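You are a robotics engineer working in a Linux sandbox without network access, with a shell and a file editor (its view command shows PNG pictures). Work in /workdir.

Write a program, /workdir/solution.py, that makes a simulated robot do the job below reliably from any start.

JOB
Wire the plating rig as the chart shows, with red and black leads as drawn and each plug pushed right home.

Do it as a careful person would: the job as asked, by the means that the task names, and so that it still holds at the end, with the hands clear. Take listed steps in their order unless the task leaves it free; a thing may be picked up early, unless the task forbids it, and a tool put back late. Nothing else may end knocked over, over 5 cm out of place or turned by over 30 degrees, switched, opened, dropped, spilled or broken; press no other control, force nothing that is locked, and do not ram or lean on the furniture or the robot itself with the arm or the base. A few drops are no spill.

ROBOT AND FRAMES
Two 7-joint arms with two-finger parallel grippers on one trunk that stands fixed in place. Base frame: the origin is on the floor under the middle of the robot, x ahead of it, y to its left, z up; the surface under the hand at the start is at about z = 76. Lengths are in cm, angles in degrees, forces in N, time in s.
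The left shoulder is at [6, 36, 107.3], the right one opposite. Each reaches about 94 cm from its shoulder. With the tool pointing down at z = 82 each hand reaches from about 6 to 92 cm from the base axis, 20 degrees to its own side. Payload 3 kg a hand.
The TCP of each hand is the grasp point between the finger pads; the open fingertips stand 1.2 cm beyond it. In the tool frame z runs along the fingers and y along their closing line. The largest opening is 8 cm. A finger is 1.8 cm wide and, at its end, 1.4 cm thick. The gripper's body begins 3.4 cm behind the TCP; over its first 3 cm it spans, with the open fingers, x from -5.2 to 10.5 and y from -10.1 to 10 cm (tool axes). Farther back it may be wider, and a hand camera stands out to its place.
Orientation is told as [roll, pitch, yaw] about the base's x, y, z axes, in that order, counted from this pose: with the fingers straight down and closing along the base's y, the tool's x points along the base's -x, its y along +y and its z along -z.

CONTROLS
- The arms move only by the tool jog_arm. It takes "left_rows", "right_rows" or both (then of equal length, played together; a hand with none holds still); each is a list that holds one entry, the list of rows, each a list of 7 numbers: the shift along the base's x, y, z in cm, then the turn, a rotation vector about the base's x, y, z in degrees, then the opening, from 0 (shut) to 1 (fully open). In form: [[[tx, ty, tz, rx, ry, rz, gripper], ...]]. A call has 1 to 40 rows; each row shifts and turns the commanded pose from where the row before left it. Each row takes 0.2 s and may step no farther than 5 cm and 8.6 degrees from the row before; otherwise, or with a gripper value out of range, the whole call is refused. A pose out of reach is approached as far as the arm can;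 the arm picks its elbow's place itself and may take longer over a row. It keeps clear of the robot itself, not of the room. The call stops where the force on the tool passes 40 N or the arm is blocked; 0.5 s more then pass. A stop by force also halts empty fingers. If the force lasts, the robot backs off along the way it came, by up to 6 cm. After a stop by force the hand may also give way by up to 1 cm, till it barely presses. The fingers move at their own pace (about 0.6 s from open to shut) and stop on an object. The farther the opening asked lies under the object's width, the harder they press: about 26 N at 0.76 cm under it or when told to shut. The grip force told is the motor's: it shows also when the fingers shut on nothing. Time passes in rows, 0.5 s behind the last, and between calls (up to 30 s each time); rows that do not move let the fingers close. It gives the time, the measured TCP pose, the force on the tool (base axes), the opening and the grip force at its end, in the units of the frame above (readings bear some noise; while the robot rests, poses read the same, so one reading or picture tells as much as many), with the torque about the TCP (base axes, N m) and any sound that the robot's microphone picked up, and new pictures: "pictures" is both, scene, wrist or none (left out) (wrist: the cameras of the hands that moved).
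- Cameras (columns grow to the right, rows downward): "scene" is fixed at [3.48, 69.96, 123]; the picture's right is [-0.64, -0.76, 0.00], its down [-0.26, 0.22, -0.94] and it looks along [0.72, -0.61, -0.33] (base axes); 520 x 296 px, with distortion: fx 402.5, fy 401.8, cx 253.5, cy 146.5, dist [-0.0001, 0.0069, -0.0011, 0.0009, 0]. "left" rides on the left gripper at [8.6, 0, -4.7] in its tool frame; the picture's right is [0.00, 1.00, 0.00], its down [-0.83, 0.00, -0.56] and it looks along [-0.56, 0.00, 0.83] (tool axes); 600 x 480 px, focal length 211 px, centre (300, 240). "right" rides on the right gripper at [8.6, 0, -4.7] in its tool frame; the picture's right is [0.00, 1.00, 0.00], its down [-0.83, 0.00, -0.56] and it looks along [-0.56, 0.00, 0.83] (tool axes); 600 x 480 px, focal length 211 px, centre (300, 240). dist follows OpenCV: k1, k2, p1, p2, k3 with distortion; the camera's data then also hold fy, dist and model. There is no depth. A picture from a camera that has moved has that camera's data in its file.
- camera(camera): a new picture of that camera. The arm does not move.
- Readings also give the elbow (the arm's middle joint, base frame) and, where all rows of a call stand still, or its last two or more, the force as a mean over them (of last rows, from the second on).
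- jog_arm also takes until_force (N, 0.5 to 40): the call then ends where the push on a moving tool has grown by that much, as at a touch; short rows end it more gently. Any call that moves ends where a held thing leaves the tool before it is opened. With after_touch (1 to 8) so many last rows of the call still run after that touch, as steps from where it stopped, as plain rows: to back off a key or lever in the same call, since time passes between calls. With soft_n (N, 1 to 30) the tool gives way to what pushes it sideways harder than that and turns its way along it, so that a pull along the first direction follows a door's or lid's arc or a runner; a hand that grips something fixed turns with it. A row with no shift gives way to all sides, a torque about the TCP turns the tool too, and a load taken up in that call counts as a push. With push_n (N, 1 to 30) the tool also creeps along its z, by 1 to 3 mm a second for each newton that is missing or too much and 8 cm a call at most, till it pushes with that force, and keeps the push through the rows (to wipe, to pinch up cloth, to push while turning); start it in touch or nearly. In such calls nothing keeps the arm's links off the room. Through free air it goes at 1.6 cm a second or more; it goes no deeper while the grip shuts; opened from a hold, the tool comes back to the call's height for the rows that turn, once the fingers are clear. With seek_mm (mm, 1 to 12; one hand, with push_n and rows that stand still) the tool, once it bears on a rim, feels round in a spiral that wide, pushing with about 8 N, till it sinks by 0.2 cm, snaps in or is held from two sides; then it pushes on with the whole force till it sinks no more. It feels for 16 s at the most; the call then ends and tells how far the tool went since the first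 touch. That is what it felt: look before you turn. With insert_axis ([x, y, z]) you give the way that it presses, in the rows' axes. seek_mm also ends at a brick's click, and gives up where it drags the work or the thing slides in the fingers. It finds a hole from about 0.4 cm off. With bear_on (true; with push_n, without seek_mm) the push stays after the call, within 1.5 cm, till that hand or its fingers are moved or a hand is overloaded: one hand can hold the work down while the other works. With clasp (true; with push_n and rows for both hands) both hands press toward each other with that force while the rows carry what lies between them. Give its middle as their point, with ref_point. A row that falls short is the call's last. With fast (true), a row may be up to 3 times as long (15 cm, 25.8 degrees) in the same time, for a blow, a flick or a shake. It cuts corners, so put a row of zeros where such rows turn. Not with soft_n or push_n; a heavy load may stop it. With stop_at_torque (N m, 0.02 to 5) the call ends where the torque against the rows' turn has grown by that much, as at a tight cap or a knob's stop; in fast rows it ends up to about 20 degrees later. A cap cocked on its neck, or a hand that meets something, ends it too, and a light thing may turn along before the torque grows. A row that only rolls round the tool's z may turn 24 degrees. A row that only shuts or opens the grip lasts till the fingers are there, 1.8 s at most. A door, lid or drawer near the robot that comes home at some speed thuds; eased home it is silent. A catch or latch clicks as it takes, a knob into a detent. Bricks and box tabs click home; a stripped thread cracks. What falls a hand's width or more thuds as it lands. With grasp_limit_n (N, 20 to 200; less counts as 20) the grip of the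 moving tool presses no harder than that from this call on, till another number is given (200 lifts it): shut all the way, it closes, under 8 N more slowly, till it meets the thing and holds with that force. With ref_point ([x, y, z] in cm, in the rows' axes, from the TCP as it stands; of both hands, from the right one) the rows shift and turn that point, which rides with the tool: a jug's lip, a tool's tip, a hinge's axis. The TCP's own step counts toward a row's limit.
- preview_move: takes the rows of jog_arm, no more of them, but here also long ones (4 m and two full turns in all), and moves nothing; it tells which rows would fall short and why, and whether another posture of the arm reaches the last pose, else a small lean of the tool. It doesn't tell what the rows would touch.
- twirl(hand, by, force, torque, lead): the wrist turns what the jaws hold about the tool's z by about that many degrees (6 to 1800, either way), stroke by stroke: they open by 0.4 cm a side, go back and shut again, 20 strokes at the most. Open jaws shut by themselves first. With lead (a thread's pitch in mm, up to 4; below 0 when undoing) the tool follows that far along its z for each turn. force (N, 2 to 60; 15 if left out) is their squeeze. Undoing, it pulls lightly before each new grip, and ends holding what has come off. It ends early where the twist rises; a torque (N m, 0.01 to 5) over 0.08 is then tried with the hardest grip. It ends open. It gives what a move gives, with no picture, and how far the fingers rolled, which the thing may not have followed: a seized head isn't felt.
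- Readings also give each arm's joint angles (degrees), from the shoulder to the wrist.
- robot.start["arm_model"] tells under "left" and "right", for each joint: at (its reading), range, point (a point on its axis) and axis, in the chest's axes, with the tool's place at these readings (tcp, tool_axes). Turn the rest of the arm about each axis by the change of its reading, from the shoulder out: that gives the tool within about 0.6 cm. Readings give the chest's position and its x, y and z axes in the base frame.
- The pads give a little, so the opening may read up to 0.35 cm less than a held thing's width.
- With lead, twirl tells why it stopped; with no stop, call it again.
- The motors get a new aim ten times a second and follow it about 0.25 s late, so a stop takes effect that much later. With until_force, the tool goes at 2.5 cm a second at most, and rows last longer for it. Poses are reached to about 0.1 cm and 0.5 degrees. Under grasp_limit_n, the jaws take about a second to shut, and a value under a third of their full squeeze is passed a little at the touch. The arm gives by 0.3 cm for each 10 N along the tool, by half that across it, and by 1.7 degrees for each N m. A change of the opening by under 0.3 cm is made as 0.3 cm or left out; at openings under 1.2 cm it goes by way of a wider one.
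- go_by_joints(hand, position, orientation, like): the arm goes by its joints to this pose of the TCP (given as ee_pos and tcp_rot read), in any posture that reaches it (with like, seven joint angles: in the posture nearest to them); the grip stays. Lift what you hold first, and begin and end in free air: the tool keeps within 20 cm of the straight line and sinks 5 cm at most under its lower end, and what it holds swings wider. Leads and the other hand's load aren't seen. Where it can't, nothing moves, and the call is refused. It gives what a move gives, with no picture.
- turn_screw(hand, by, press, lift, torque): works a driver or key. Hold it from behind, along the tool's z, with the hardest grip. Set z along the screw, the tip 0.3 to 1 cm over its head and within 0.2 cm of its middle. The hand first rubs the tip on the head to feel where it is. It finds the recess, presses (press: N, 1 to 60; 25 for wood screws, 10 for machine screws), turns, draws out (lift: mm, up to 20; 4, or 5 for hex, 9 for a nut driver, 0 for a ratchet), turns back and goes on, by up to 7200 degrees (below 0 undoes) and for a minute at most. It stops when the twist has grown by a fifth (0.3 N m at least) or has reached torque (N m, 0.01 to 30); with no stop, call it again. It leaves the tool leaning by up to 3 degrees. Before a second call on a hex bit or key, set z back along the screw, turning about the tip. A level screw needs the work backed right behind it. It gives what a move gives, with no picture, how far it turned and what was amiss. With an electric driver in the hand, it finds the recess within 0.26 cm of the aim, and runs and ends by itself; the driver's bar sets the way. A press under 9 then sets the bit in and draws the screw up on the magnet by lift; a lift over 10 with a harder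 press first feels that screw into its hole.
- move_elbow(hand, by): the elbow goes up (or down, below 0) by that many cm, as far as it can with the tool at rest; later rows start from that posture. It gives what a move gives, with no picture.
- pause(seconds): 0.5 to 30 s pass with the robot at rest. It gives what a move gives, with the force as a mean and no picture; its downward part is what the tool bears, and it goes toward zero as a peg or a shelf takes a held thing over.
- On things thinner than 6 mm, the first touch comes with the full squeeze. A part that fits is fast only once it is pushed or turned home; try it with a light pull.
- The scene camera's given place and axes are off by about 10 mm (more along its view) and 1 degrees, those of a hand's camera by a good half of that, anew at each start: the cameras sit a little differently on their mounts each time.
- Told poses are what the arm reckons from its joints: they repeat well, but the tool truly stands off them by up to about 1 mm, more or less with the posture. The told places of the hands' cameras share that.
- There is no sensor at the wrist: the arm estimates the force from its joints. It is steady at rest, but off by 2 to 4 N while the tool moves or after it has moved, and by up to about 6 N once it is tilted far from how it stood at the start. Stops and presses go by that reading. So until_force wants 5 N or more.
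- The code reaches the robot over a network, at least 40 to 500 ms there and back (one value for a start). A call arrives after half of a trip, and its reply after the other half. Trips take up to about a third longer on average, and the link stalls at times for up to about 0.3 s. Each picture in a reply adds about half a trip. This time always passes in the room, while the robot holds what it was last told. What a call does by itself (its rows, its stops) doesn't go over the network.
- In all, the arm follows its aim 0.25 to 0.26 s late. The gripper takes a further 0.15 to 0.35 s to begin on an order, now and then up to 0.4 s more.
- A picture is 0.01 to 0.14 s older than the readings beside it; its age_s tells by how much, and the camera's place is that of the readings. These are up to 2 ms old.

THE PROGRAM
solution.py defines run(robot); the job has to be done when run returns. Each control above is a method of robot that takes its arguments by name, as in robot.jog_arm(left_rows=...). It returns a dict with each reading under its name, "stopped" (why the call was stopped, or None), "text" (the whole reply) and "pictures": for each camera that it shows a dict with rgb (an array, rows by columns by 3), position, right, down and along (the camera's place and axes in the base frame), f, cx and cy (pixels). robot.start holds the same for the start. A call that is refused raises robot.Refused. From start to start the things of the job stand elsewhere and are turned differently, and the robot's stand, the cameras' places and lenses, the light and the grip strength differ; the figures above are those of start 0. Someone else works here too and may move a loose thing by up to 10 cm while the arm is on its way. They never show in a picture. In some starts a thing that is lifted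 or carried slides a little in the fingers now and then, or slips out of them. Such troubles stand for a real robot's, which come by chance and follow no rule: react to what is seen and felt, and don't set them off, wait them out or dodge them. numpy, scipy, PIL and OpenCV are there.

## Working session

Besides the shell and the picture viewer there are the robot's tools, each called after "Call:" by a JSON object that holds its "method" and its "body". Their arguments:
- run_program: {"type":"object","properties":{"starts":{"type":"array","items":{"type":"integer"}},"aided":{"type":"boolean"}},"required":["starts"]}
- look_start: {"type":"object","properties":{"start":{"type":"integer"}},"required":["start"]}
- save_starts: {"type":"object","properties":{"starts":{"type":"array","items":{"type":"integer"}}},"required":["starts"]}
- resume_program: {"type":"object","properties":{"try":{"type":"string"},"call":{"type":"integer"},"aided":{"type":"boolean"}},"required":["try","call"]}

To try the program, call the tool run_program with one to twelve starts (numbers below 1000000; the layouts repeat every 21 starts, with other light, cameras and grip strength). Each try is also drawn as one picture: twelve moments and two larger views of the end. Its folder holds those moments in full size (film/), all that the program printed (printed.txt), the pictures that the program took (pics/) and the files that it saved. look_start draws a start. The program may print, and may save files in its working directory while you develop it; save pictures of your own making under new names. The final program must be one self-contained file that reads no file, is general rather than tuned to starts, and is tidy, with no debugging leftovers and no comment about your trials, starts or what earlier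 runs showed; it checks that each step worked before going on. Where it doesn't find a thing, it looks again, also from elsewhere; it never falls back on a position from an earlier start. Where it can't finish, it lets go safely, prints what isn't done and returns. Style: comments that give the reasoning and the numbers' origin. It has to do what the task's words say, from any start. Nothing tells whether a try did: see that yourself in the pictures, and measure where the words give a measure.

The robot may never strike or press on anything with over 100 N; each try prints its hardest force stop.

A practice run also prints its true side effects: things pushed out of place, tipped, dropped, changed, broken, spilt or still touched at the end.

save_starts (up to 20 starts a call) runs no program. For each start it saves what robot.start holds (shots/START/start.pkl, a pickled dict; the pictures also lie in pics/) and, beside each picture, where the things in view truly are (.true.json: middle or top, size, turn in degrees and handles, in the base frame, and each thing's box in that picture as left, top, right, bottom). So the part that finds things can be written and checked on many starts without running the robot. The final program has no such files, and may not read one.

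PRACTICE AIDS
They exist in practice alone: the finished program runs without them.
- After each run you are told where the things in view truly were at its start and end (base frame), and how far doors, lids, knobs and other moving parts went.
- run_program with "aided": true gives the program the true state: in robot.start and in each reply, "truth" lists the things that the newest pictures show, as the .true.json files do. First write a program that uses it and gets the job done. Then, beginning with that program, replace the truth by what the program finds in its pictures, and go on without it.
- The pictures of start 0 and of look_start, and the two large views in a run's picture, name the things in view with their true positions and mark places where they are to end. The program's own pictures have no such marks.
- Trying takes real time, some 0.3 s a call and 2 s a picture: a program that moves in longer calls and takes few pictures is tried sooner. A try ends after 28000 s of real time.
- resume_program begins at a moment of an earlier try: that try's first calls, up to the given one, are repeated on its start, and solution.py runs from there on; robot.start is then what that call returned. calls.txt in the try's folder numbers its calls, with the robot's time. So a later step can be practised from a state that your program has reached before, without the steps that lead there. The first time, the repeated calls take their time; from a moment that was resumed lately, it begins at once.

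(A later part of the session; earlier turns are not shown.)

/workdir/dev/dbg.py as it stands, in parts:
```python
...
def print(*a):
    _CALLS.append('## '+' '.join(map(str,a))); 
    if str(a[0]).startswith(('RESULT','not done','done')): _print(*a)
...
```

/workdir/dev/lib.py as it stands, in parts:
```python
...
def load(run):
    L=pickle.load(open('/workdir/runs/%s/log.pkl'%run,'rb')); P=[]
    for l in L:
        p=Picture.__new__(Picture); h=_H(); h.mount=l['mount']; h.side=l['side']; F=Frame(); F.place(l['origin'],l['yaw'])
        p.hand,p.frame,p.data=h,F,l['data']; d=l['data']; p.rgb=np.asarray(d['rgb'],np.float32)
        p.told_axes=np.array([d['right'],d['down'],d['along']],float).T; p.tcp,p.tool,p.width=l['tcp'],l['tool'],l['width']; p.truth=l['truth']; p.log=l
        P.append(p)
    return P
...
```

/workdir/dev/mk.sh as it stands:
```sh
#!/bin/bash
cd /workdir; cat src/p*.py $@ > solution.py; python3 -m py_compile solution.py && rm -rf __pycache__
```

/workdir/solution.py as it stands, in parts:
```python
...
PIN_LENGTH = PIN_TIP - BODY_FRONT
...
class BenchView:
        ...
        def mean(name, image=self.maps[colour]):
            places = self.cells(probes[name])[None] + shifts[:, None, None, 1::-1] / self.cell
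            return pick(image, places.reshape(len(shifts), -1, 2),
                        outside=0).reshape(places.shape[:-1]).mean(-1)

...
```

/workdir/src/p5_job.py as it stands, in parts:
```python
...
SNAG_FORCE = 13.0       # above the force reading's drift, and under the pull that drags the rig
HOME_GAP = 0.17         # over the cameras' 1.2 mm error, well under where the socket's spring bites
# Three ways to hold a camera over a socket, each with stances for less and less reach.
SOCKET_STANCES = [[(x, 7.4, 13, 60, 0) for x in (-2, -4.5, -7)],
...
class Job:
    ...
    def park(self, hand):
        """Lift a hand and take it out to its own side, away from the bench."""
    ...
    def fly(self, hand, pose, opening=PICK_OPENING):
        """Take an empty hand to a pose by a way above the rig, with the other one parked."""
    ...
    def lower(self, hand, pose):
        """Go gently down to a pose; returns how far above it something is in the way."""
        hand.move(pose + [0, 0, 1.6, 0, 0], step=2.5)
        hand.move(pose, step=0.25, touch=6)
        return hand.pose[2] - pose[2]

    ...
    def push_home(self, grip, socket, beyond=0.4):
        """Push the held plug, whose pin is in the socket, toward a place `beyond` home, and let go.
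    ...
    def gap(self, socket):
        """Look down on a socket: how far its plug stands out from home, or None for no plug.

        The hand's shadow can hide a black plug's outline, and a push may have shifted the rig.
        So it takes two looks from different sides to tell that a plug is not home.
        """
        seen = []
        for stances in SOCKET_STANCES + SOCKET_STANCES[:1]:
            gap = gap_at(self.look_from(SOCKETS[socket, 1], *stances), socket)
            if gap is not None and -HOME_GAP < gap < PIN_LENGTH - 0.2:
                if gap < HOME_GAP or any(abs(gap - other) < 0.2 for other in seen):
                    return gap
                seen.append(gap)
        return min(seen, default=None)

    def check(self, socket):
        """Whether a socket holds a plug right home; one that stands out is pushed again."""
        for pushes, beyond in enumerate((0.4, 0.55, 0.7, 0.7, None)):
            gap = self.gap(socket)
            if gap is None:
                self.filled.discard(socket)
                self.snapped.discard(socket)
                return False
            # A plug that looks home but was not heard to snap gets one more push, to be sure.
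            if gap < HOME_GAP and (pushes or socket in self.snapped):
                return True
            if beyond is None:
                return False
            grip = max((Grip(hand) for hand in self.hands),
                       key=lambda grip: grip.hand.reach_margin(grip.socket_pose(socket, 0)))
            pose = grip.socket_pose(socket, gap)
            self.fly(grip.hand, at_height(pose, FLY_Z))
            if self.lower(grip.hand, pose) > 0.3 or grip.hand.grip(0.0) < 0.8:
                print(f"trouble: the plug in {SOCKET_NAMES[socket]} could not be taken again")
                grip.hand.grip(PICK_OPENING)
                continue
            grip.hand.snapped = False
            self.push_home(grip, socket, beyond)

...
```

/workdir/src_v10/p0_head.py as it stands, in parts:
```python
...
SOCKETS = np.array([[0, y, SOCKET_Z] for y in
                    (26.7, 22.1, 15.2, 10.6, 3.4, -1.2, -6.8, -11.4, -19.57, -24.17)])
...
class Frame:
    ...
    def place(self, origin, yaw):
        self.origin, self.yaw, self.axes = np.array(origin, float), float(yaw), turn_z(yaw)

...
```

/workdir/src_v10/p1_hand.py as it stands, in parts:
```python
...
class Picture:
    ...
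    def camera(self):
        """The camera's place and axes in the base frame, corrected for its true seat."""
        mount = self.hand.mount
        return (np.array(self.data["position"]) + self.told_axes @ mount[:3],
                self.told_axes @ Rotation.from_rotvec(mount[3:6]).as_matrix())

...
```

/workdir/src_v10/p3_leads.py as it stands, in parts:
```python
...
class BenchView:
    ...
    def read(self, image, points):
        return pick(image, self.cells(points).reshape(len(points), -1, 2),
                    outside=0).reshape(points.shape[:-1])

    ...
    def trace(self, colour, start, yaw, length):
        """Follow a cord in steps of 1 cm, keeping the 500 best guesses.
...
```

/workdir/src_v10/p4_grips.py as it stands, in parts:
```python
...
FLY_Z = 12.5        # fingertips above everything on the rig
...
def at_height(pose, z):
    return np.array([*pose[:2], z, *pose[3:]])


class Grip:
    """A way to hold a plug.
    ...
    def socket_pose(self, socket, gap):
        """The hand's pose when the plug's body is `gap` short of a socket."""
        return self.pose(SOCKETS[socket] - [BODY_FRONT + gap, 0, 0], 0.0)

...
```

```bash
cd /workdir; cat dev/dbg.py | cut -c1-200; tail -42 runs/054_start9022/calls.txt | awk '{printf "%s:%s:%s  ",$1,$2,substr($4,1,3)}'; echo; ls runs/054_start9022/pics | grep png | tail -16 | tr '\n' ' '
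```

```text
# ---- development wrapper
import pickle as _pk, time as _tm
_LOG=[]
_look0=Hand.look
def _look(self):
    r=self.robot.camera(camera=self.side)
    p=Picture(self, r["pictures"][self.side])
    _LOG.append(dict(side=self.side,data=dict(p.data),tcp=p.tcp,tool=p.tool,width=p.width,mount=self.mount.copy(),origin=self.frame.origin.copy(),yaw=self.frame.yaw,truth=r.get('truth'),clock=r.get('c
    _CALLS.append('look %s #%d'%(self.side,len(_LOG)-1))
    return p
Hand.look=_look
_CALLS=[]
_jog0=Hand._jog
def _jog(self,rows,**o):
    o0=dict(o)
    s=_jog0(self,rows,**o); r=self.reading
    snd=[r['heard']] if r.get('heard') else []
    if r.get('truth') and self.opening==0 and self.width>.8:
        T=[self.frame.from_base(np.array(t['centre'])) for t in r['truth'] if t['name'].endswith('plug')]
        if T:
            c=min(T,key=lambda c:np.linalg.norm(c-self.pose[:3])); d=c-self.pose[:3]; y=self.pose[3]
            if np.linalg.norm(d)<5: snd.append('inhand %.2f %.2f %.2f'%(d@heading(y),d@heading(y+90),d[2]))
    s0=s and s.replace('the force on the tool','F')[:75]
    _CALLS.append('%s n%d %s -> %s w%.2f F%s t%.1f %s %s'%(self.side,len(rows),o0,np.round(self.pose,2).tolist(),self.width,r[self.side+'_force'],r['clock'],s0 or '',snd or '')+' J%s'%np.round(r[self.
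    return s
Hand._jog=_jog
_print=print
def print(*a):
    _CALLS.append('## '+' '.join(map(str,a))); 
    if str(a[0]).startswith(('RESULT','not done','done')): _print(*a)
def _pl(p): return f"{p.colour[0]}({p.middle[0]:.1f},{p.middle[1]:.1f}) {p.yaw:.0f} s{p.score:.2f} c{crowding(p):.2f}"+(' U' if p.view.covered(p) else '')
def _wrap(cls,name,msg,after=None):
    f=getattr(cls,name)
    def g(self,*a,**k):
        if msg: print(msg(self,*a,**k))
        r=f(self,*a,**k)
        if after: print(after(self,r,*a))
        return r
    setattr(cls,name,g)
_wrap(Job,'rake',lambda s,p:'raking the '+_pl(p))
_wrap(Job,'take',lambda s,g,p:'taking %s %s lean %d back %d skew %d'%(_pl(p),g.hand.side,g.lean,g.backwards,g.skew))
_wrap(Job,'tow',lambda s,h,c,e:'towing to %s'%np.round(e,1))
_wrap(Job,'lay_down',lambda s,g,p:'handing over at %s'%np.round(p,1))
_wrap(Job,'insert',lambda s,g,k:'inserting in %d'%k)
_wrap(Job,'push_home',lambda s,g,k,b=None:('pushing again %d'%k if b else 'pushing %d'%k)+' from %.2f'%(g.socket_pose(k,0)[0]-g.hand.pose[0]))
_wrap(Job,'loose_plugs',None,lambda s,r,v:'plugs: '+', '.join(_pl(p)+' L'*int(left_hand(p)) for p in r))
_wrap(Job,'far_end',None,lambda s,r,k,a:'far end of %d: %s'%(k,_pl(r)))
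_wrap(BenchView,'at_edge',None,lambda s,r,c:'edge %s %.2f'%(c,r))
_wrap(Hand,'untwist',lambda s:'untwisting '+s.side)
_gap0=gap_at
def gap_at(p,k):
    g=_gap0(p,k); print('gap',k,g and round(g,2)); return g
_run0=run
def run(robot):
    _p=robot.pause
    def pause(**k):
        _CALLS.append('pause'); return _p(**k)
    robot.pause=pause
    _g=robot.go_by_joints
    def gbj(**k):
        r=_g(**k); _CALLS.append('go_by_joints %s t%.1f %s'%(r[k['hand']+'_joint angles'],r['clock'],r['stopped'])); return r
    robot.go_by_joints=gbj
    try: _run0(robot)
    finally:
        for l in _LOG: l.pop('rgb')
        _print('troubles',sum('## trouble' in c for c in _CALLS),'rakes',sum('## raking' in c for c in _CALLS),'relays',sum('## handing' in c for c in _CALLS),'snaps',sum("['snap" in c for c in _CALLS
        _pk.dump(_LOG,open('log.pkl','wb')); open('trace.txt','w').write('\n'.join(_CALLS)+'\n')
_wrap(Job,'move_plug',lambda s,p,q,y,**k:'moving to %s'%np.round(q,1))
409:876.3:jog  410:876.4:cam  411:879.5:jog  412:879.6:cam  413:880.5:jog  414:881.8:jog  415:883.8:jog  416:885.5:jog  417:889.0:jog  418:899.2:jog  419:901.5:jog  420:902.4:jog  421:904.1:jog  422:907.5:jog  423:908.5:jog  424:909.4:jog  425:911.2:jog  426:912.9:jog  427:915.2:jog  428:915.3:cam  429:916.4:jog  430:916.5:cam  431:917.6:jog  432:917.7:cam  433:918.9:jog  434:919.0:cam  435:920.1:jog  436:920.2:cam  437:921.3:jog  438:921.5:cam  439:922.6:jog  440:922.7:cam  441:924.6:jog  442:924.7:cam  443:928.8:jog  444:932.4:jog  445:932.5:cam  446:934.4:jog  447:934.5:cam  448:935.8:jog  449:935.9:cam  450:939.4:jog  
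440_left.png 442_left.png 460_left.png 462_left.png 464_left.png 480_left.png 482_left.png 484_left.png 486_left.png 489_left.png 491_left.png 493_left.png 495_left.png 498_right.png 500_right.png 502_right.png 
```

```bash
cd /workdir && grep -h "## gap\|gap" runs/04[0-9]_*/trace.txt 2>/dev/null | head -5 | cut -c1-200; ls -d runs/0[34]*_* | sed 's/_start.*//' | uniq -c | tr '\n' ' '; echo; for r in runs/0[2-5]*_*; do [ -f $r/trace.txt ] && grep -l "snap" $r/trace.txt; done | sed 's/_start.*//' | uniq -c | tr '\n' ' '
```

```text
## gap 9 -0.0
## gap 7 -0.0
## gap 8 -0.04
## gap 5 -0.0
## gap 6 -0.0
      8 runs/030       8 runs/031      11 runs/032      10 runs/033      11 runs/034      10 runs/035       1 runs/036       1 runs/037       1 runs/038       1 runs/039      10 runs/040       1 runs/041       4 runs/042      11 runs/043      10 runs/044       8 runs/045       1 runs/046       1 runs/047       1 runs/048       6 runs/049 
      6 runs/022       6 runs/025      10 runs/026      10 runs/028      10 runs/029       8 runs/030       8 runs/031      11 runs/032      10 runs/033      10 runs/040 
```

```bash
cd /workdir && python3 - <<'E'
import pickle,glob
L=pickle.load(open(sorted(glob.glob('runs/040_*/log.pkl'))[0],'rb'))
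t=L[-1]['truth']
print([ (x['name'],x['centre']) for x in (t or []) if x['name'].endswith('plug')][:4])
E
dev/mk.sh dev/dbg.py
```

```text
[]
```

Call:
{"method": "run_program", "body": {"starts": [9022,9025,9026], "aided": true}}

```text
start 9022: the program ran to its end; ended at 1037 s after 490 calls; force stops 0; side effects: none; picture: runs/055_start9022/film.png
truly, at the start (base frame, cm): red lead middle [62.9, -14.5, 76.3]; red plug middle [61.7, 5.7, 76.6], turned -177.0 degrees; red plug middle [64.2, -34.7, 76.6], turned 4.0 degrees; black lead middle [65.0, 6.4, 76.3]; black plug middle [65.3, 26.5, 76.6], turned 175.0 degrees; black plug middle [64.7, -13.8, 76.6], turned 3.0 degrees; red lead middle [69.4, -12.7, 76.3]; red plug middle [68.7, 7.5, 76.6], turned -178.0 degrees; red plug middle [70.4, -32.9, 76.6], turned 4.0 degrees; black lead middle [70.6, -3.2, 76.3]; black plug middle [70.4, 17.0, 76.6], turned 1.0 degrees; black plug middle [71.6, -23.4, 76.6], turned -173.0 degrees; red lead middle [74.4, -12.9, 76.3]; red plug middle [74.4, 7.3, 76.6], turned 180.0 degrees; red plug middle [74.5, -33.1, 76.6], turned 1.0 degrees; wiring chart middle [94.2, 19.5, 89.6], turned -90.0 degrees
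truly, at the end (base frame, cm): red lead middle [68.8, 11.0, 77.9]; red plug middle [79.7, 14.9, 79.8], turned -89.0 degrees; red plug middle [79.6, 8.0, 79.8], turned 105.0 degrees; black lead middle [69.3, -5.3, 77.9]; black plug middle [79.6, 3.4, 79.8], turned -90.0 degrees; black plug middle [79.5, -14.0, 79.8], turned -102.0 degrees; red lead middle [70.5, 8.0, 78.1]; red plug middle [79.7, 19.5, 79.8], turned -92.0 degrees; red plug middle [79.6, -3.8, 79.8], turned -90.0 degrees; black lead middle [68.9, -24.7, 78.0]; black plug middle [79.4, -18.6, 79.8], turned 89.0 degrees; black plug middle [79.4, -31.4, 79.8], turned 90.0 degrees; red lead middle [69.4, -17.7, 77.8]; red plug middle [79.5, -8.4, 79.8], turned -90.0 degrees; red plug middle [79.4, -26.8, 79.8], turned -93.0 degrees
truly, parts that move: caliper jaw slides from 0 (shut) to 130 (open) mm: -0 at the start, -0 to -0 on the way, -0 at the end; right wing nut turns from 0 (shut) to 1440 (open) degrees: -0 at the start, -0 to -0 on the way, -0 at the end
done: all five leads are plugged in as the chart shows
troubles 0 rakes 3 relays 3 snaps 10 thuds 0 untwist 1 edge ['0.00', '0.00', '0.00', '0.00'] repush 3

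start 9025: the program ran to its end; ended at 959 s after 464 calls; force stops 0; side effects: none; picture: runs/055_start9025/film.png
truly, at the start (base frame, cm): red lead middle [63.4, -5.3, 76.3]; red plug middle [62.9, 14.9, 76.6], turned -179.0 degrees; red plug middle [64.1, -25.5, 76.6], turned 2.0 degrees; black lead middle [64.9, 7.7, 76.3]; black plug middle [64.0, 27.9, 76.6], turned 179.0 degrees; black plug middle [65.7, -12.5, 76.6], turned 5.0 degrees; red lead middle [67.7, -1.0, 76.3]; red plug middle [67.8, 19.2, 76.6], turned 179.0 degrees; red plug middle [67.8, -21.2, 76.6], turned 0.0 degrees; black lead middle [72.6, 7.9, 76.3]; black plug middle [74.4, 28.0, 76.6], turned 171.0 degrees; black plug middle [70.9, -12.3, 76.6], turned -1.0 degrees; red lead middle [73.8, -6.1, 76.3]; red plug middle [76.0, 14.0, 76.6], turned 173.0 degrees; red plug middle [71.7, -26.2, 76.6], turned -6.0 degrees; caliper jaw middle [86.1, -34.3, 77.0], slid to -0.0 (shut 0.0, open 13.0)
truly, at the end (base frame, cm): red lead middle [67.3, 21.5, 77.9]; red plug middle [78.2, 18.3, 79.8], turned 135.0 degrees; black lead middle [67.8, 5.0, 77.9]; black plug middle [78.1, 13.7, 79.8], turned -90.0 degrees; black plug middle [78.0, -3.7, 79.8], turned -93.0 degrees; red lead middle [69.0, 18.2, 78.0]; red plug middle [78.1, 6.6, 79.8], turned 94.0 degrees; black lead middle [67.2, -14.7, 77.9]; black plug middle [77.9, -8.2, 79.8], turned -90.0 degrees; black plug middle [77.7, -21.1, 79.8], turned 92.0 degrees; red lead middle [67.9, -7.4, 77.8]; red plug middle [78.0, 1.9, 79.8], turned -88.0 degrees; red plug middle [77.8, -16.5, 79.8], turned 91.0 degrees
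truly, parts that move: caliper jaw slides from 0 (shut) to 130 (open) mm: -0 at the start, -0 to -0 on the way, -0 at the end; right wing nut turns from 0 (shut) to 1440 (open) degrees: -0 at the start, -0 to -0 on the way, -0 at the end; washer on the stud slides from 0 (shut) to 7 (open) mm: 0 at the start, 0 to 0 on the way, 0 at the end; left wing nut turns from 0 (shut) to 1440 (open) degrees: -0 at the start, -0 to -0 on the way, -0 at the end
done: all five leads are plugged in as the chart shows
troubles 1 rakes 3 relays 2 snaps 10 thuds 0 untwist 2 edge ['0.00', '0.00', '0.00', '0.00'] repush 3

start 9026: the program ran to its end; ended at 1021 s after 478 calls; force stops 0; side effects: none; picture: runs/055_start9026/film.png
truly, at the start (base frame, cm): red lead middle [62.8, -8.9, 76.3]; red plug middle [62.1, 11.3, 76.6], turned -178.0 degrees; red plug middle [63.7, -29.1, 76.6], turned 3.0 degrees; black lead middle [64.7, 4.8, 76.3]; black plug middle [64.3, 25.0, 76.6], turned 177.0 degrees; black plug middle [65.0, -15.4, 76.6], turned 4.0 degrees; red lead middle [69.9, -10.2, 76.3]; red plug middle [69.1, 10.0, 76.6], turned -178.0 degrees; red plug middle [71.1, -30.4, 76.6], turned 3.0 degrees; black lead middle [70.9, 5.6, 76.3]; black plug middle [71.0, 25.8, 76.6], turned 172.0 degrees; black plug middle [71.8, -14.6, 76.6], turned 26.0 degrees; red lead middle [75.6, -7.0, 76.3]; red plug middle [75.0, 13.2, 76.6], turned -179.0 degrees; red plug middle [76.3, -27.2, 76.6], turned 2.0 degrees; caliper jaw middle [86.1, -39.3, 77.0], slid to -0.0 (shut 0.0, open 13.0)
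truly, at the end (base frame, cm): red lead middle [67.0, 16.1, 77.9]; red plug middle [77.9, 20.2, 79.8], turned -88.0 degrees; red plug middle [77.9, 13.3, 79.8], turned -92.0 degrees; black lead middle [67.7, -0.1, 77.9]; black plug middle [77.9, 8.7, 79.8], turned -89.0 degrees; black plug middle [77.9, -8.7, 79.8], turned -93.0 degrees; red lead middle [68.7, 13.0, 77.9]; red plug middle [77.9, 24.8, 79.8], turned -88.0 degrees; red plug middle [77.9, 1.5, 79.8], turned 93.0 degrees; black lead middle [67.2, -19.8, 77.9]; black plug middle [77.8, -13.3, 79.8], turned -88.0 degrees; black plug middle [77.8, -26.1, 79.8], turned 96.0 degrees; red lead middle [67.8, -12.4, 77.8]; red plug middle [77.9, -3.1, 79.8], turned -88.0 degrees; red plug middle [77.8, -21.5, 79.8], turned 104.0 degrees
truly, parts that move: caliper jaw slides from 0 (shut) to 130 (open) mm: -0 at the start, -0 to -0 on the way, -0 at the end
done: all five leads are plugged in as the chart shows
troubles 0 rakes 5 relays 2 snaps 10 thuds 0 untwist 3 edge ['0.00', '0.00', '0.00', '0.00'] repush 2
```

```bash
cd /workdir && python3 - <<'E'
import glob,re,numpy as np
rows=[]
for f in sorted(glob.glob('runs/0[2-5]*_*/trace.txt')):
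    L=open(f).read().split('\n')
    if not any('## done' in l for l in L): continue
    last={}
    for l in L:
        m=re.match(r'## gap (\d) (\S+)',l)
        if m and m[2]!='None': last[int(m[1])]=float(m[2])
    for k,g in last.items(): rows.append((f,k,g))
g=np.array([r[2] for r in rows]); print(len(g), dict(zip(*[a.tolist() for a in np.unique(np.round(g,2),return_counts=True)])))
print([(r[0][5:-10],r[1],r[2]) for r in rows if r[2]>0.1][-20:])
E
for s in 9022 9025 9026; do echo == $s; grep -n "## pushing again\|## trouble" -B3 runs/055_start$s/trace.txt | grep "##" | cut -c1-120; done
```

```text
820 {-0.16: 2, -0.12: 10, -0.08: 27, -0.04: 126, -0.0: 310, 0.04: 258, 0.08: 64, 0.12: 18, 0.16: 5}
[('026_start122', 3, 0.12), ('028_start210', 6, 0.16), ('028_start210', 3, 0.12), ('028_start210', 2, 0.12), ('028_start221', 0, 0.12), ('029_start315', 3, 0.16), ('029_start335', 3, 0.16), ('029_start350', 4, 0.12), ('029_start367', 5, 0.12), ('029_start371', 4, 0.12), ('032_start1009', 4, 0.12), ('032_start1014', 6, 0.12), ('032_start1015', 3, 0.12), ('033_start1020', 3, 0.12), ('033_start1022', 3, 0.12), ('033_start1024', 7, 0.12), ('033_start1025', 3, 0.12), ('033_start1026', 3, 0.16), ('033_start1027', 3, 0.12), ('040_start6144', 3, 0.12)]
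== 9022
238:## pushing again 8 from 0.59
497:## pushing again 0 from 0.50
565:## pushing again 1 from 0.59
== 9025
206:## pushing again 8 from 0.53
412:## pushing again 4 from 0.50
453:## pushing again 0 from 0.20
511:## trouble: the pin did not find SWITCH BOX IN
== 9026
484:## pushing again 0 from 0.60
552:## pushing again 1 from 0.48
```

```bash
cd /workdir && python3 - <<'E'
import pickle,glob
L=pickle.load(open('runs/055_start9026/log.pkl','rb'))
t=L[-1]['truth']
print([ x for x in (t or []) if x['name'].endswith('plug')][:2])
E
grep -n "## inserting in 0" -A34 runs/055_start9025/trace.txt | sed 's/ J\[.*//' | cut -c1-210; echo; grep -h "## gap" runs/055_start9025/trace.txt | tr '\n' ' ' | sed 's/## gap//g'
```

```text
[{'name': 'red plug', 'centre': [77.9, 20.2, 79.8], 'size': [1.3, 1.3, 5.8], 'yaw': -88.0, 'tilt': 91, 'foot_top_z': [78.8, 80.7]}, {'name': 'red plug', 'centre': [77.9, 13.3, 79.8], 'size': [1.3, 1.3, 5.8], 'yaw': -92.0, 'tilt': 90, 'foot_top_z': [79.0, 80.6]}]
432:## inserting in 0
433-left n10 {'until_force': 13.0} -> [-5.3, 26.68, 8.86, 0.43, 22.2] w1.19 F[-1.2, -0.5, -0.6] t737.4  ['inhand 1.18 -0.03 -1.00']
434-left n3 {'until_force': 13.0} -> [-4.76, 26.71, 4.56, -0.17, 21.9] w1.19 F[-0.8, 0.4, 0.2] t739.7  ['inhand 1.24 -0.05 -0.90']
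435-left n1 {'until_force': 13.0} -> [-4.78, 26.7, 4.55, -0.27, 21.9] w1.19 F[-0.7, 0.4, 0.4] t740.5  ['inhand 1.16 -0.04 -0.99']
436-left n10 {'until_force': 7} -> [-3.51, 26.7, 4.56, -0.17, 21.9] w1.19 F[-0.6, 1.4, -0.2] t742.7 stopped in row 8 (left hand): F changed by as much as was asked; the comman ['inhand 1.19 -0.04 -1.00']
437-left n3 {'seek_mm': 5, 'push_n': 9, 'insert_axis': [0.9999992111011737, 0.0012561039089557906, 0.0]} -> [-2.91, 26.64, 4.78, 1.13, 20.2] w1.19 F[-4.5, -1.4, -7.8] t760.4  ['inhand 1.19 -0.01 -1.02']
438-## pushing 0 from 0.51
439-left n2 {} -> [-2.2, 26.69, 4.82, 1.03, 20.1] w1.19 F[-15.0, 0.6, -6.2] t761.4  ['inhand 1.18 -0.06 -1.06']
440-left n1 {} -> [-2.2, 26.69, 4.82, 1.03, 20.2] w1.19 F[-10.6, 0.0, -6.9] t762.2  ['inhand 1.18 -0.06 -1.06']
441-left n3 {} -> [-2.2, 26.69, 4.81, 1.03, 20.3] w2.57 F[-0.9, -0.1, 0.1] t764.2  
442-left n5 {} -> [-3.71, 26.79, 12.97, 1.33, 21.1] w2.57 F[0.6, 0.0, -0.3] t765.8  
443-left n8 {} -> [-2.07, 34.0, 13.01, 59.73, -0.3] w2.57 F[-1.4, 0.0, -0.3] t768.1  
444-look left #68
445-## gap 0 0.24
446-left n8 {} -> [1.02, 26.74, 13.94, 0.03, -0.0] w2.57 F[-0.3, 0.8, 0.0] t770.5  
447-look left #69
448-## gap 0 0.2
449-left n3 {} -> [-2.54, 26.68, 12.52, -0.0, 22.3] w2.57 F[0.6, -0.2, 0.8] t771.9  
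450-left n3 {} -> [-2.64, 26.67, 6.25, -0.0, 21.9] w2.57 F[-0.2, -1.3, 0.4] t773.4  
451-left n7 {'until_force': 6} -> [-2.59, 26.65, 4.69, -0.0, 21.9] w2.57 F[-1.1, 1.0, 0.4] t775.4  
452-left n3 {} -> [-2.6, 26.7, 4.68, 0.1, 21.9] w1.19 F[-1.7, 1.6, -0.3] t777.0  ['inhand 1.11 -0.04 -1.02']
453-## pushing again 0 from 0.20
454-left n2 {} -> [-2.3, 26.7, 4.68, 0.1, 21.5] w1.19 F[-12.8, 2.2, 0.3] t778.0  ['snap', 'inhand 1.11 -0.04 -1.02']
455-left n1 {} -> [-2.3, 26.7, 4.67, 0.1, 21.8] w1.19 F[-5.8, 2.1, -0.2] t778.8  ['inhand 1.11 -0.04 -1.01']
456-left n3 {} -> [-2.3, 26.71, 4.66, 0.1, 21.9] w2.57 F[-0.8, -0.2, -0.1] t780.8  
457-left n5 {} -> [-4.18, 26.66, 12.43, -0.0, 21.8] w2.57 F[-0.9, 0.2, -1.6] t782.5  
458-left n8 {} -> [-2.06, 34.11, 13.05, 60.1, 0.2] w2.57 F[-0.1, -0.7, 0.9] t784.7  
459-look left #70
460-## gap 0 -0.04
461-## a red plug is home in SWITCH BOX OUT
462-left n8 {} -> [-6.92, 44.98, 21.95, -0.26, -0.0] w2.57 F[1.0, 0.0, -0.5] t787.0  
463-look left #71
464-left n7 {} -> [-7.05, 14.03, 22.07, 0.14, -0.0] w2.57 F[-0.7, 0.1, 1.2] t789.3  
465-look left #72
466-## plugs: r(-5.3,35.7) -94 s1.56 c0.13, r(-4.7,76.1) 90 s1.51 c0.01 L

 8 0.52  8 0.48  8 0.04  5 -0.0  9 0.04  7 -0.0  6 -0.04  3 -0.0  4 0.56  4 0.52  4 -0.0  0 0.24  0 0.2  0 -0.04  2 -0.04  1 -0.0  0 -0.0  1 -0.0  2 -0.04  3 -0.0  4 -0.0  5 -0.0  6 -0.04  7 -0.12  8 -0.0  9 0.04 
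```

```bash
cd /workdir && ls shots | head -3; tail -1 runs/054_start9025/calls.txt; cat > dev/repush.py <<'E'

import pickle
def run(robot):
    base=pickle.load(open('/workdir/shots/0/start.pkl','rb'))
    for k in ('arm_model',):
        if k not in robot.start: robot.start[k]=base[k]
    job=Job(robot)
    def plugs(r): return sorted([t['centre'] for t in r['truth'] if t['name'].endswith('plug')],key=lambda c:-c[1])
    y0=-6.9 if SOCKET==0 else 3.1
    job.frame.place([79.08,y0,76.08],0.0)
    hand=job.left if SOCKET<5 else job.right
    grip=Grip(hand); job.filled=set(range(10))
    def show(tag):
        job.fly(hand,np.array([-2,SOCKETS[SOCKET,1],14,0,0.]))
        r=robot.camera(camera=hand.side)
        print(tag,[(c[0],c[1]) for c in plugs(r)],[t['foot_top_z'] for t in r['truth'] if t['name'].endswith('plug') and abs(t['centre'][1]-y0-SOCKETS[SOCKET,1])<1])
    show('before')
    pose=grip.socket_pose(SOCKET,0.15)
    job.fly(hand,at_height(pose,FLY_Z)); print('lower',job.lower(hand,pose),'width',hand.grip(0.0))
    hand.snapped=False
    job.push_home(grip,SOCKET,0.4); print('snap heard:',hand.snapped)
    show('after')
    job.park(hand)
SOCKET=0
E
dev/mk.sh dev/repush.py; ls shots/0 2>&1 | head
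```

```text
0
1
10
456 903.9 s jog_arm
pics
start.pkl
```

Call:
{"method": "resume_program", "body": {"try": "054_start9022", "call": 450, "aided": true}}

```text
start 9022: the program ran to its end; ended at 959 s after 13 calls; force stops 0; side effects: none; picture: runs/056_start9022/film.png
truly, at the start (base frame, cm): red lead middle [62.9, -14.5, 76.3]; red plug middle [61.7, 5.7, 76.6], turned -177.0 degrees; red plug middle [64.2, -34.7, 76.6], turned 4.0 degrees; black lead middle [65.0, 6.4, 76.3]; black plug middle [65.3, 26.5, 76.6], turned 175.0 degrees; black plug middle [64.7, -13.8, 76.6], turned 3.0 degrees; red lead middle [69.4, -12.7, 76.3]; red plug middle [68.7, 7.5, 76.6], turned -178.0 degrees; red plug middle [70.4, -32.9, 76.6], turned 4.0 degrees; black lead middle [70.6, -3.2, 76.3]; black plug middle [70.4, 17.0, 76.6], turned 1.0 degrees; black plug middle [71.6, -23.4, 76.6], turned -173.0 degrees; red lead middle [74.4, -12.9, 76.3]; red plug middle [74.4, 7.3, 76.6], turned 180.0 degrees; red plug middle [74.5, -33.1, 76.6], turned 1.0 degrees; wiring chart middle [94.2, 19.5, 89.6], turned -90.0 degrees
truly, at the end (base frame, cm): red lead middle [66.9, 11.2, 77.9]; red plug middle [77.8, 15.2, 79.8], turned -87.0 degrees; red plug middle [77.8, 8.3, 79.8], turned 94.0 degrees; black lead middle [67.6, -5.2, 77.9]; black plug middle [77.8, 3.7, 79.8], turned -88.0 degrees; black plug middle [77.8, -13.7, 79.8], turned 95.0 degrees; red lead middle [68.7, 8.2, 78.1]; red plug middle [77.8, 19.8, 79.8], turned -92.0 degrees; red plug middle [77.8, -3.5, 79.8], turned -89.0 degrees; black lead middle [67.2, -24.4, 78.0]; black plug middle [77.8, -18.3, 79.8], turned 90.0 degrees; black plug middle [77.8, -31.1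, 79.8], turned 90.0 degrees; red lead middle [67.7, -17.2, 78.1]; red plug middle [77.8, -8.1, 79.8], turned -94.0 degrees; red plug middle [77.8, -26.5, 79.8], turned -89.0 degrees
truly, parts that move: caliper jaw slides from 0 (shut) to 130 (open) mm: -0 at the start, -0 to -0 on the way, -0 at the end
before [(77.6, 19.8), (77.8, 15.2), (77.8, 8.3), (77.8, 3.7), (77.8, -3.5), (77.8, -8.1), (77.8, -13.7), (77.8, -18.3), (77.8, -26.5), (77.8, -31.1)] [[79.0, 80.6]]
lower -0.016343877388987238 width 1.18
snap heard: False
after [(77.8, 19.8), (77.8, 15.2), (77.8, 8.3), (77.8, 3.7), (77.8, -3.5), (77.8, -8.1), (77.8, -13.7), (77.8, -18.3), (77.8, -26.5), (77.8, -31.1)] [[79.0, 80.6]]
```

```bash
cd /workdir && python3 - <<'E'
import glob,re,numpy as np,collections
# for each push: how the snap came, where the hand ended, and the first gap measured after it
out=collections.defaultdict(list)
for f in sorted(glob.glob('runs/0[2-5]*_*/trace.txt')):
    if f<'runs/028': continue
    L=open(f).read().split('\n')
    for i,l in enumerate(L):
        m=re.match(r'## pushing (again )?(\d) from (\S+)',l)
        if not m: continue
        k=int(m[2]); j=i+1
        while j<len(L) and not L[j].startswith('## '): j+=1
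        if j>=len(L): continue
        g=re.match(r'## gap (\d) (\S+)',L[j])
        if not g or g[2]=='None': continue
        pre=any('snap' in x for x in L[i-2:i]); post=any('snap' in x for x in L[i:j])
        kind=('again' if m[1] else 'first')+(' snap before thrust' if pre else ' snap in thrust' if post else ' no snap')
        out[kind].append((float(g[2]),k,float(m[3]),f[5:-10]))
for kind,v in out.items():
    red=[x for x in v if x[1] in (0,1,2,4,5,8)]
    a=np.array([x[0] for x in red])
    print(kind,len(v),'red:',dict(zip(*[z.tolist() for z in np.unique(np.round(a,2),return_counts=True)])))
    if 'no snap' not in kind: print('   ',[x for x in red if x[0]>0.1][:10])
E
```

```text
first snap in thrust 562 red: {-0.08: 1, -0.04: 51, -0.0: 175, 0.04: 94, 0.08: 14, 0.12: 4}
    [(0.12, 0, 0.24, '028_start221'), (0.12, 5, 0.24, '029_start367'), (0.12, 4, 0.77, '029_start371'), (0.12, 4, 0.19, '032_start1009')]
first no snap 78 red: {-0.44: 1, 0.16: 1, 0.2: 2, 0.24: 1, 0.48: 7, 0.52: 17, 0.56: 9, 0.6: 4, 0.64: 4, 0.68: 1, 0.72: 1, 0.76: 1}
again snap in thrust 78 red: {-0.04: 8, -0.0: 20, 0.04: 16, 0.08: 4, 0.12: 1}
    [(0.12, 2, 0.61, '028_start210')]
again no snap 8 red: {0.52: 1, 0.56: 3, 0.72: 1}
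first snap before thrust 3 red: {}
    []
```

```bash
cd /workdir && python3 - <<'E'
import glob,json,numpy as np,cv2
d='runs/054_start9026/'
C=[l.split() for l in open(d+'calls.txt')]
cams=[c for c in C if c[3]=='camera']
fs=sorted([f for f in glob.glob(d+'pics/*.png') if not f.split('/')[-1].startswith('000')],key=lambda f:int(f.split('/')[-1].split('_')[0]))
print(len(cams),len(fs))
P=np.array([77.0,-13.3,79.8]); tiles=[]
for c,f in zip(cams,fs):
    j=json.load(open(f[:-4]+'.json')); j=j.get('camera',j) if isinstance(j.get('camera'),dict) else j
    pos=np.array(j['position']); 
    if np.linalg.norm((pos-P)[:2])>14 or pos[2]>97 or float(c[1])<450: continue
    s=(P-pos)@np.array([j['right'],j['down'],j['along']]).T
    u,v=s[:2]/s[2]*j['f']+[j['cx'],j['cy']]
    im=cv2.imread(f); t=cv2.getRectSubPix(im,(90,90),(float(u),float(v))); t=cv2.resize(t,None,fx=2.2,fy=2.2,interpolation=cv2.INTER_CUBIC)
    cv2.putText(t,f"{c[0]} {c[1]}s",(3,14),0,0.5,(0,255,255),1); tiles.append(t)
print(len(tiles)); tiles=tiles[:24]
while len(tiles)%6: tiles.append(np.zeros_like(tiles[0]))
cv2.imwrite('dev/a.png',np.vstack([np.hstack(tiles[i:i+6]) for i in range(0,len(tiles),6)]))
print(' '.join(c[0]+c[3][0] for c in C[-34:]))
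E
```

```text
98 98
19
468j 469c 470j 471c 472j 473c 474j 475c 476j 477c 478j 479c 480j 481c 482j 483c 484j 485j 486c 487j 488j 489j 490j 491j 492j 493j 494j 495j 496c 497j 498c 499j 500c 501j
```

View /workdir/dev/a.png

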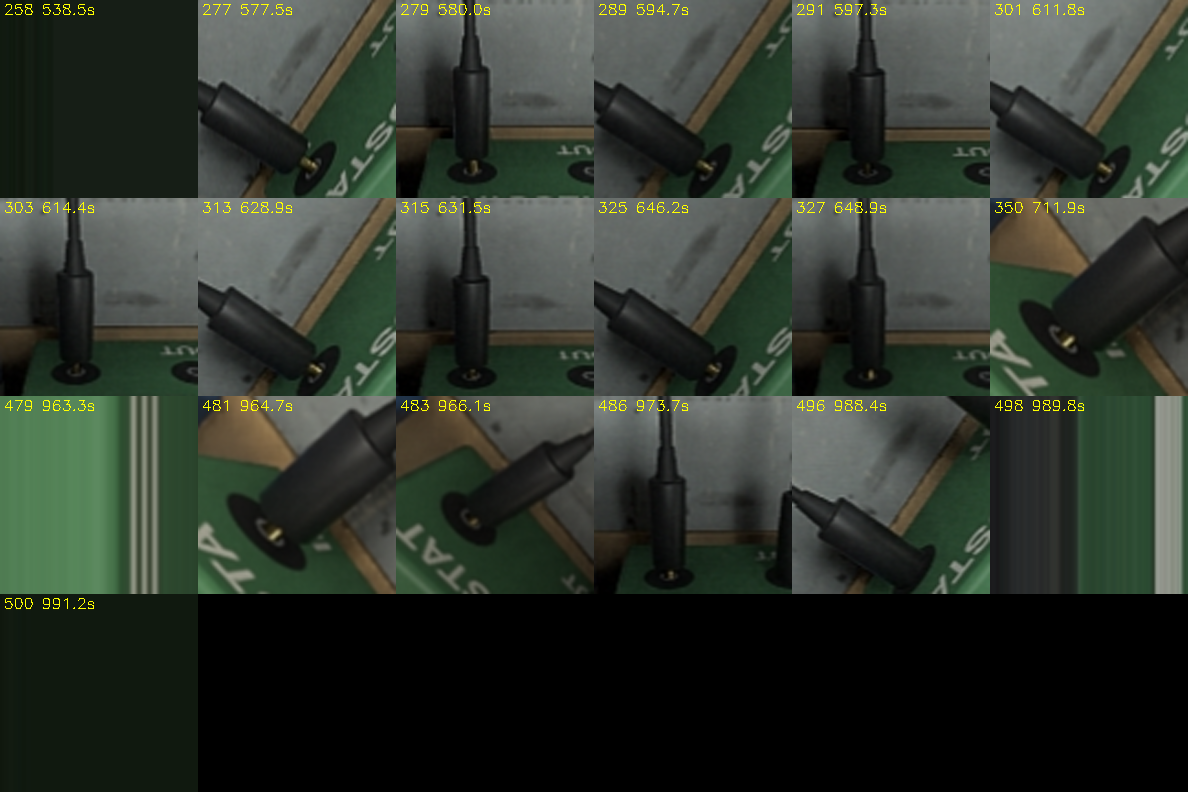

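```bash
cd /workdir && python3 - <<'E'
p='src/p5_job.py'; s=open(p).read()
def rep(old,new):
    global s
    assert s.count(old)==1, old
    s=s.replace(old,new)
rep('''HOME_GAP = 0.17         # over the cameras' 1.2 mm error, well under where the socket's spring bites
''','''HOME_GAP = 0.1          # twice the scatter of the cameras' measure of a plug that is at the bottom
SNAP_GAP = 0.17         # about this far before the bottom, a plug snaps in
''')
rep('''            if gap is not None and -HOME_GAP < gap < PIN_LENGTH - 0.2:
                if gap < HOME_GAP or any(abs(gap - other) < 0.2 for other in seen):
                    return gap
''','''            if gap is not None and -SNAP_GAP < gap < PIN_LENGTH - 0.2:
                agreeing = [other for other in seen if abs(gap - other) < 0.2]
                if agreeing or gap < HOME_GAP:
                    return np.mean([gap, *agreeing])
''')
rep('''            # A plug that looks home but was not heard to snap gets one more push, to be sure.
            if gap < HOME_GAP and (pushes or socket in self.snapped):
                return True
''','''            # A plug that looks a hair short, or was not heard to snap, gets one more push.
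            if (gap < HOME_GAP and socket in self.snapped) or (pushes and gap < SNAP_GAP):
                return True
''')
open(p,'w').write(s)
E
awk 'length>100' src/*.py; grep -n "HOME_GAP\|SNAP_GAP" src/*.py | cut -c1-130; dev/mk.sh && cp solution.py final_v9.py && cp -r src src_v11; grep -c "truth\|pickle\|_wrap" solution.py
```

```text
src/p5_job.py:18:HOME_GAP = 0.1          # twice the scatter of the cameras' measure of a plug that is at the bottom
src/p5_job.py:19:SNAP_GAP = 0.17         # about this far before the bottom, a plug snaps in
src/p5_job.py:580:            if gap is not None and -SNAP_GAP < gap < PIN_LENGTH - 0.2:
src/p5_job.py:582:                if agreeing or gap < HOME_GAP:
src/p5_job.py:596:            if (gap < HOME_GAP and socket in self.snapped) or (pushes and gap < SNAP_GAP):
0
```

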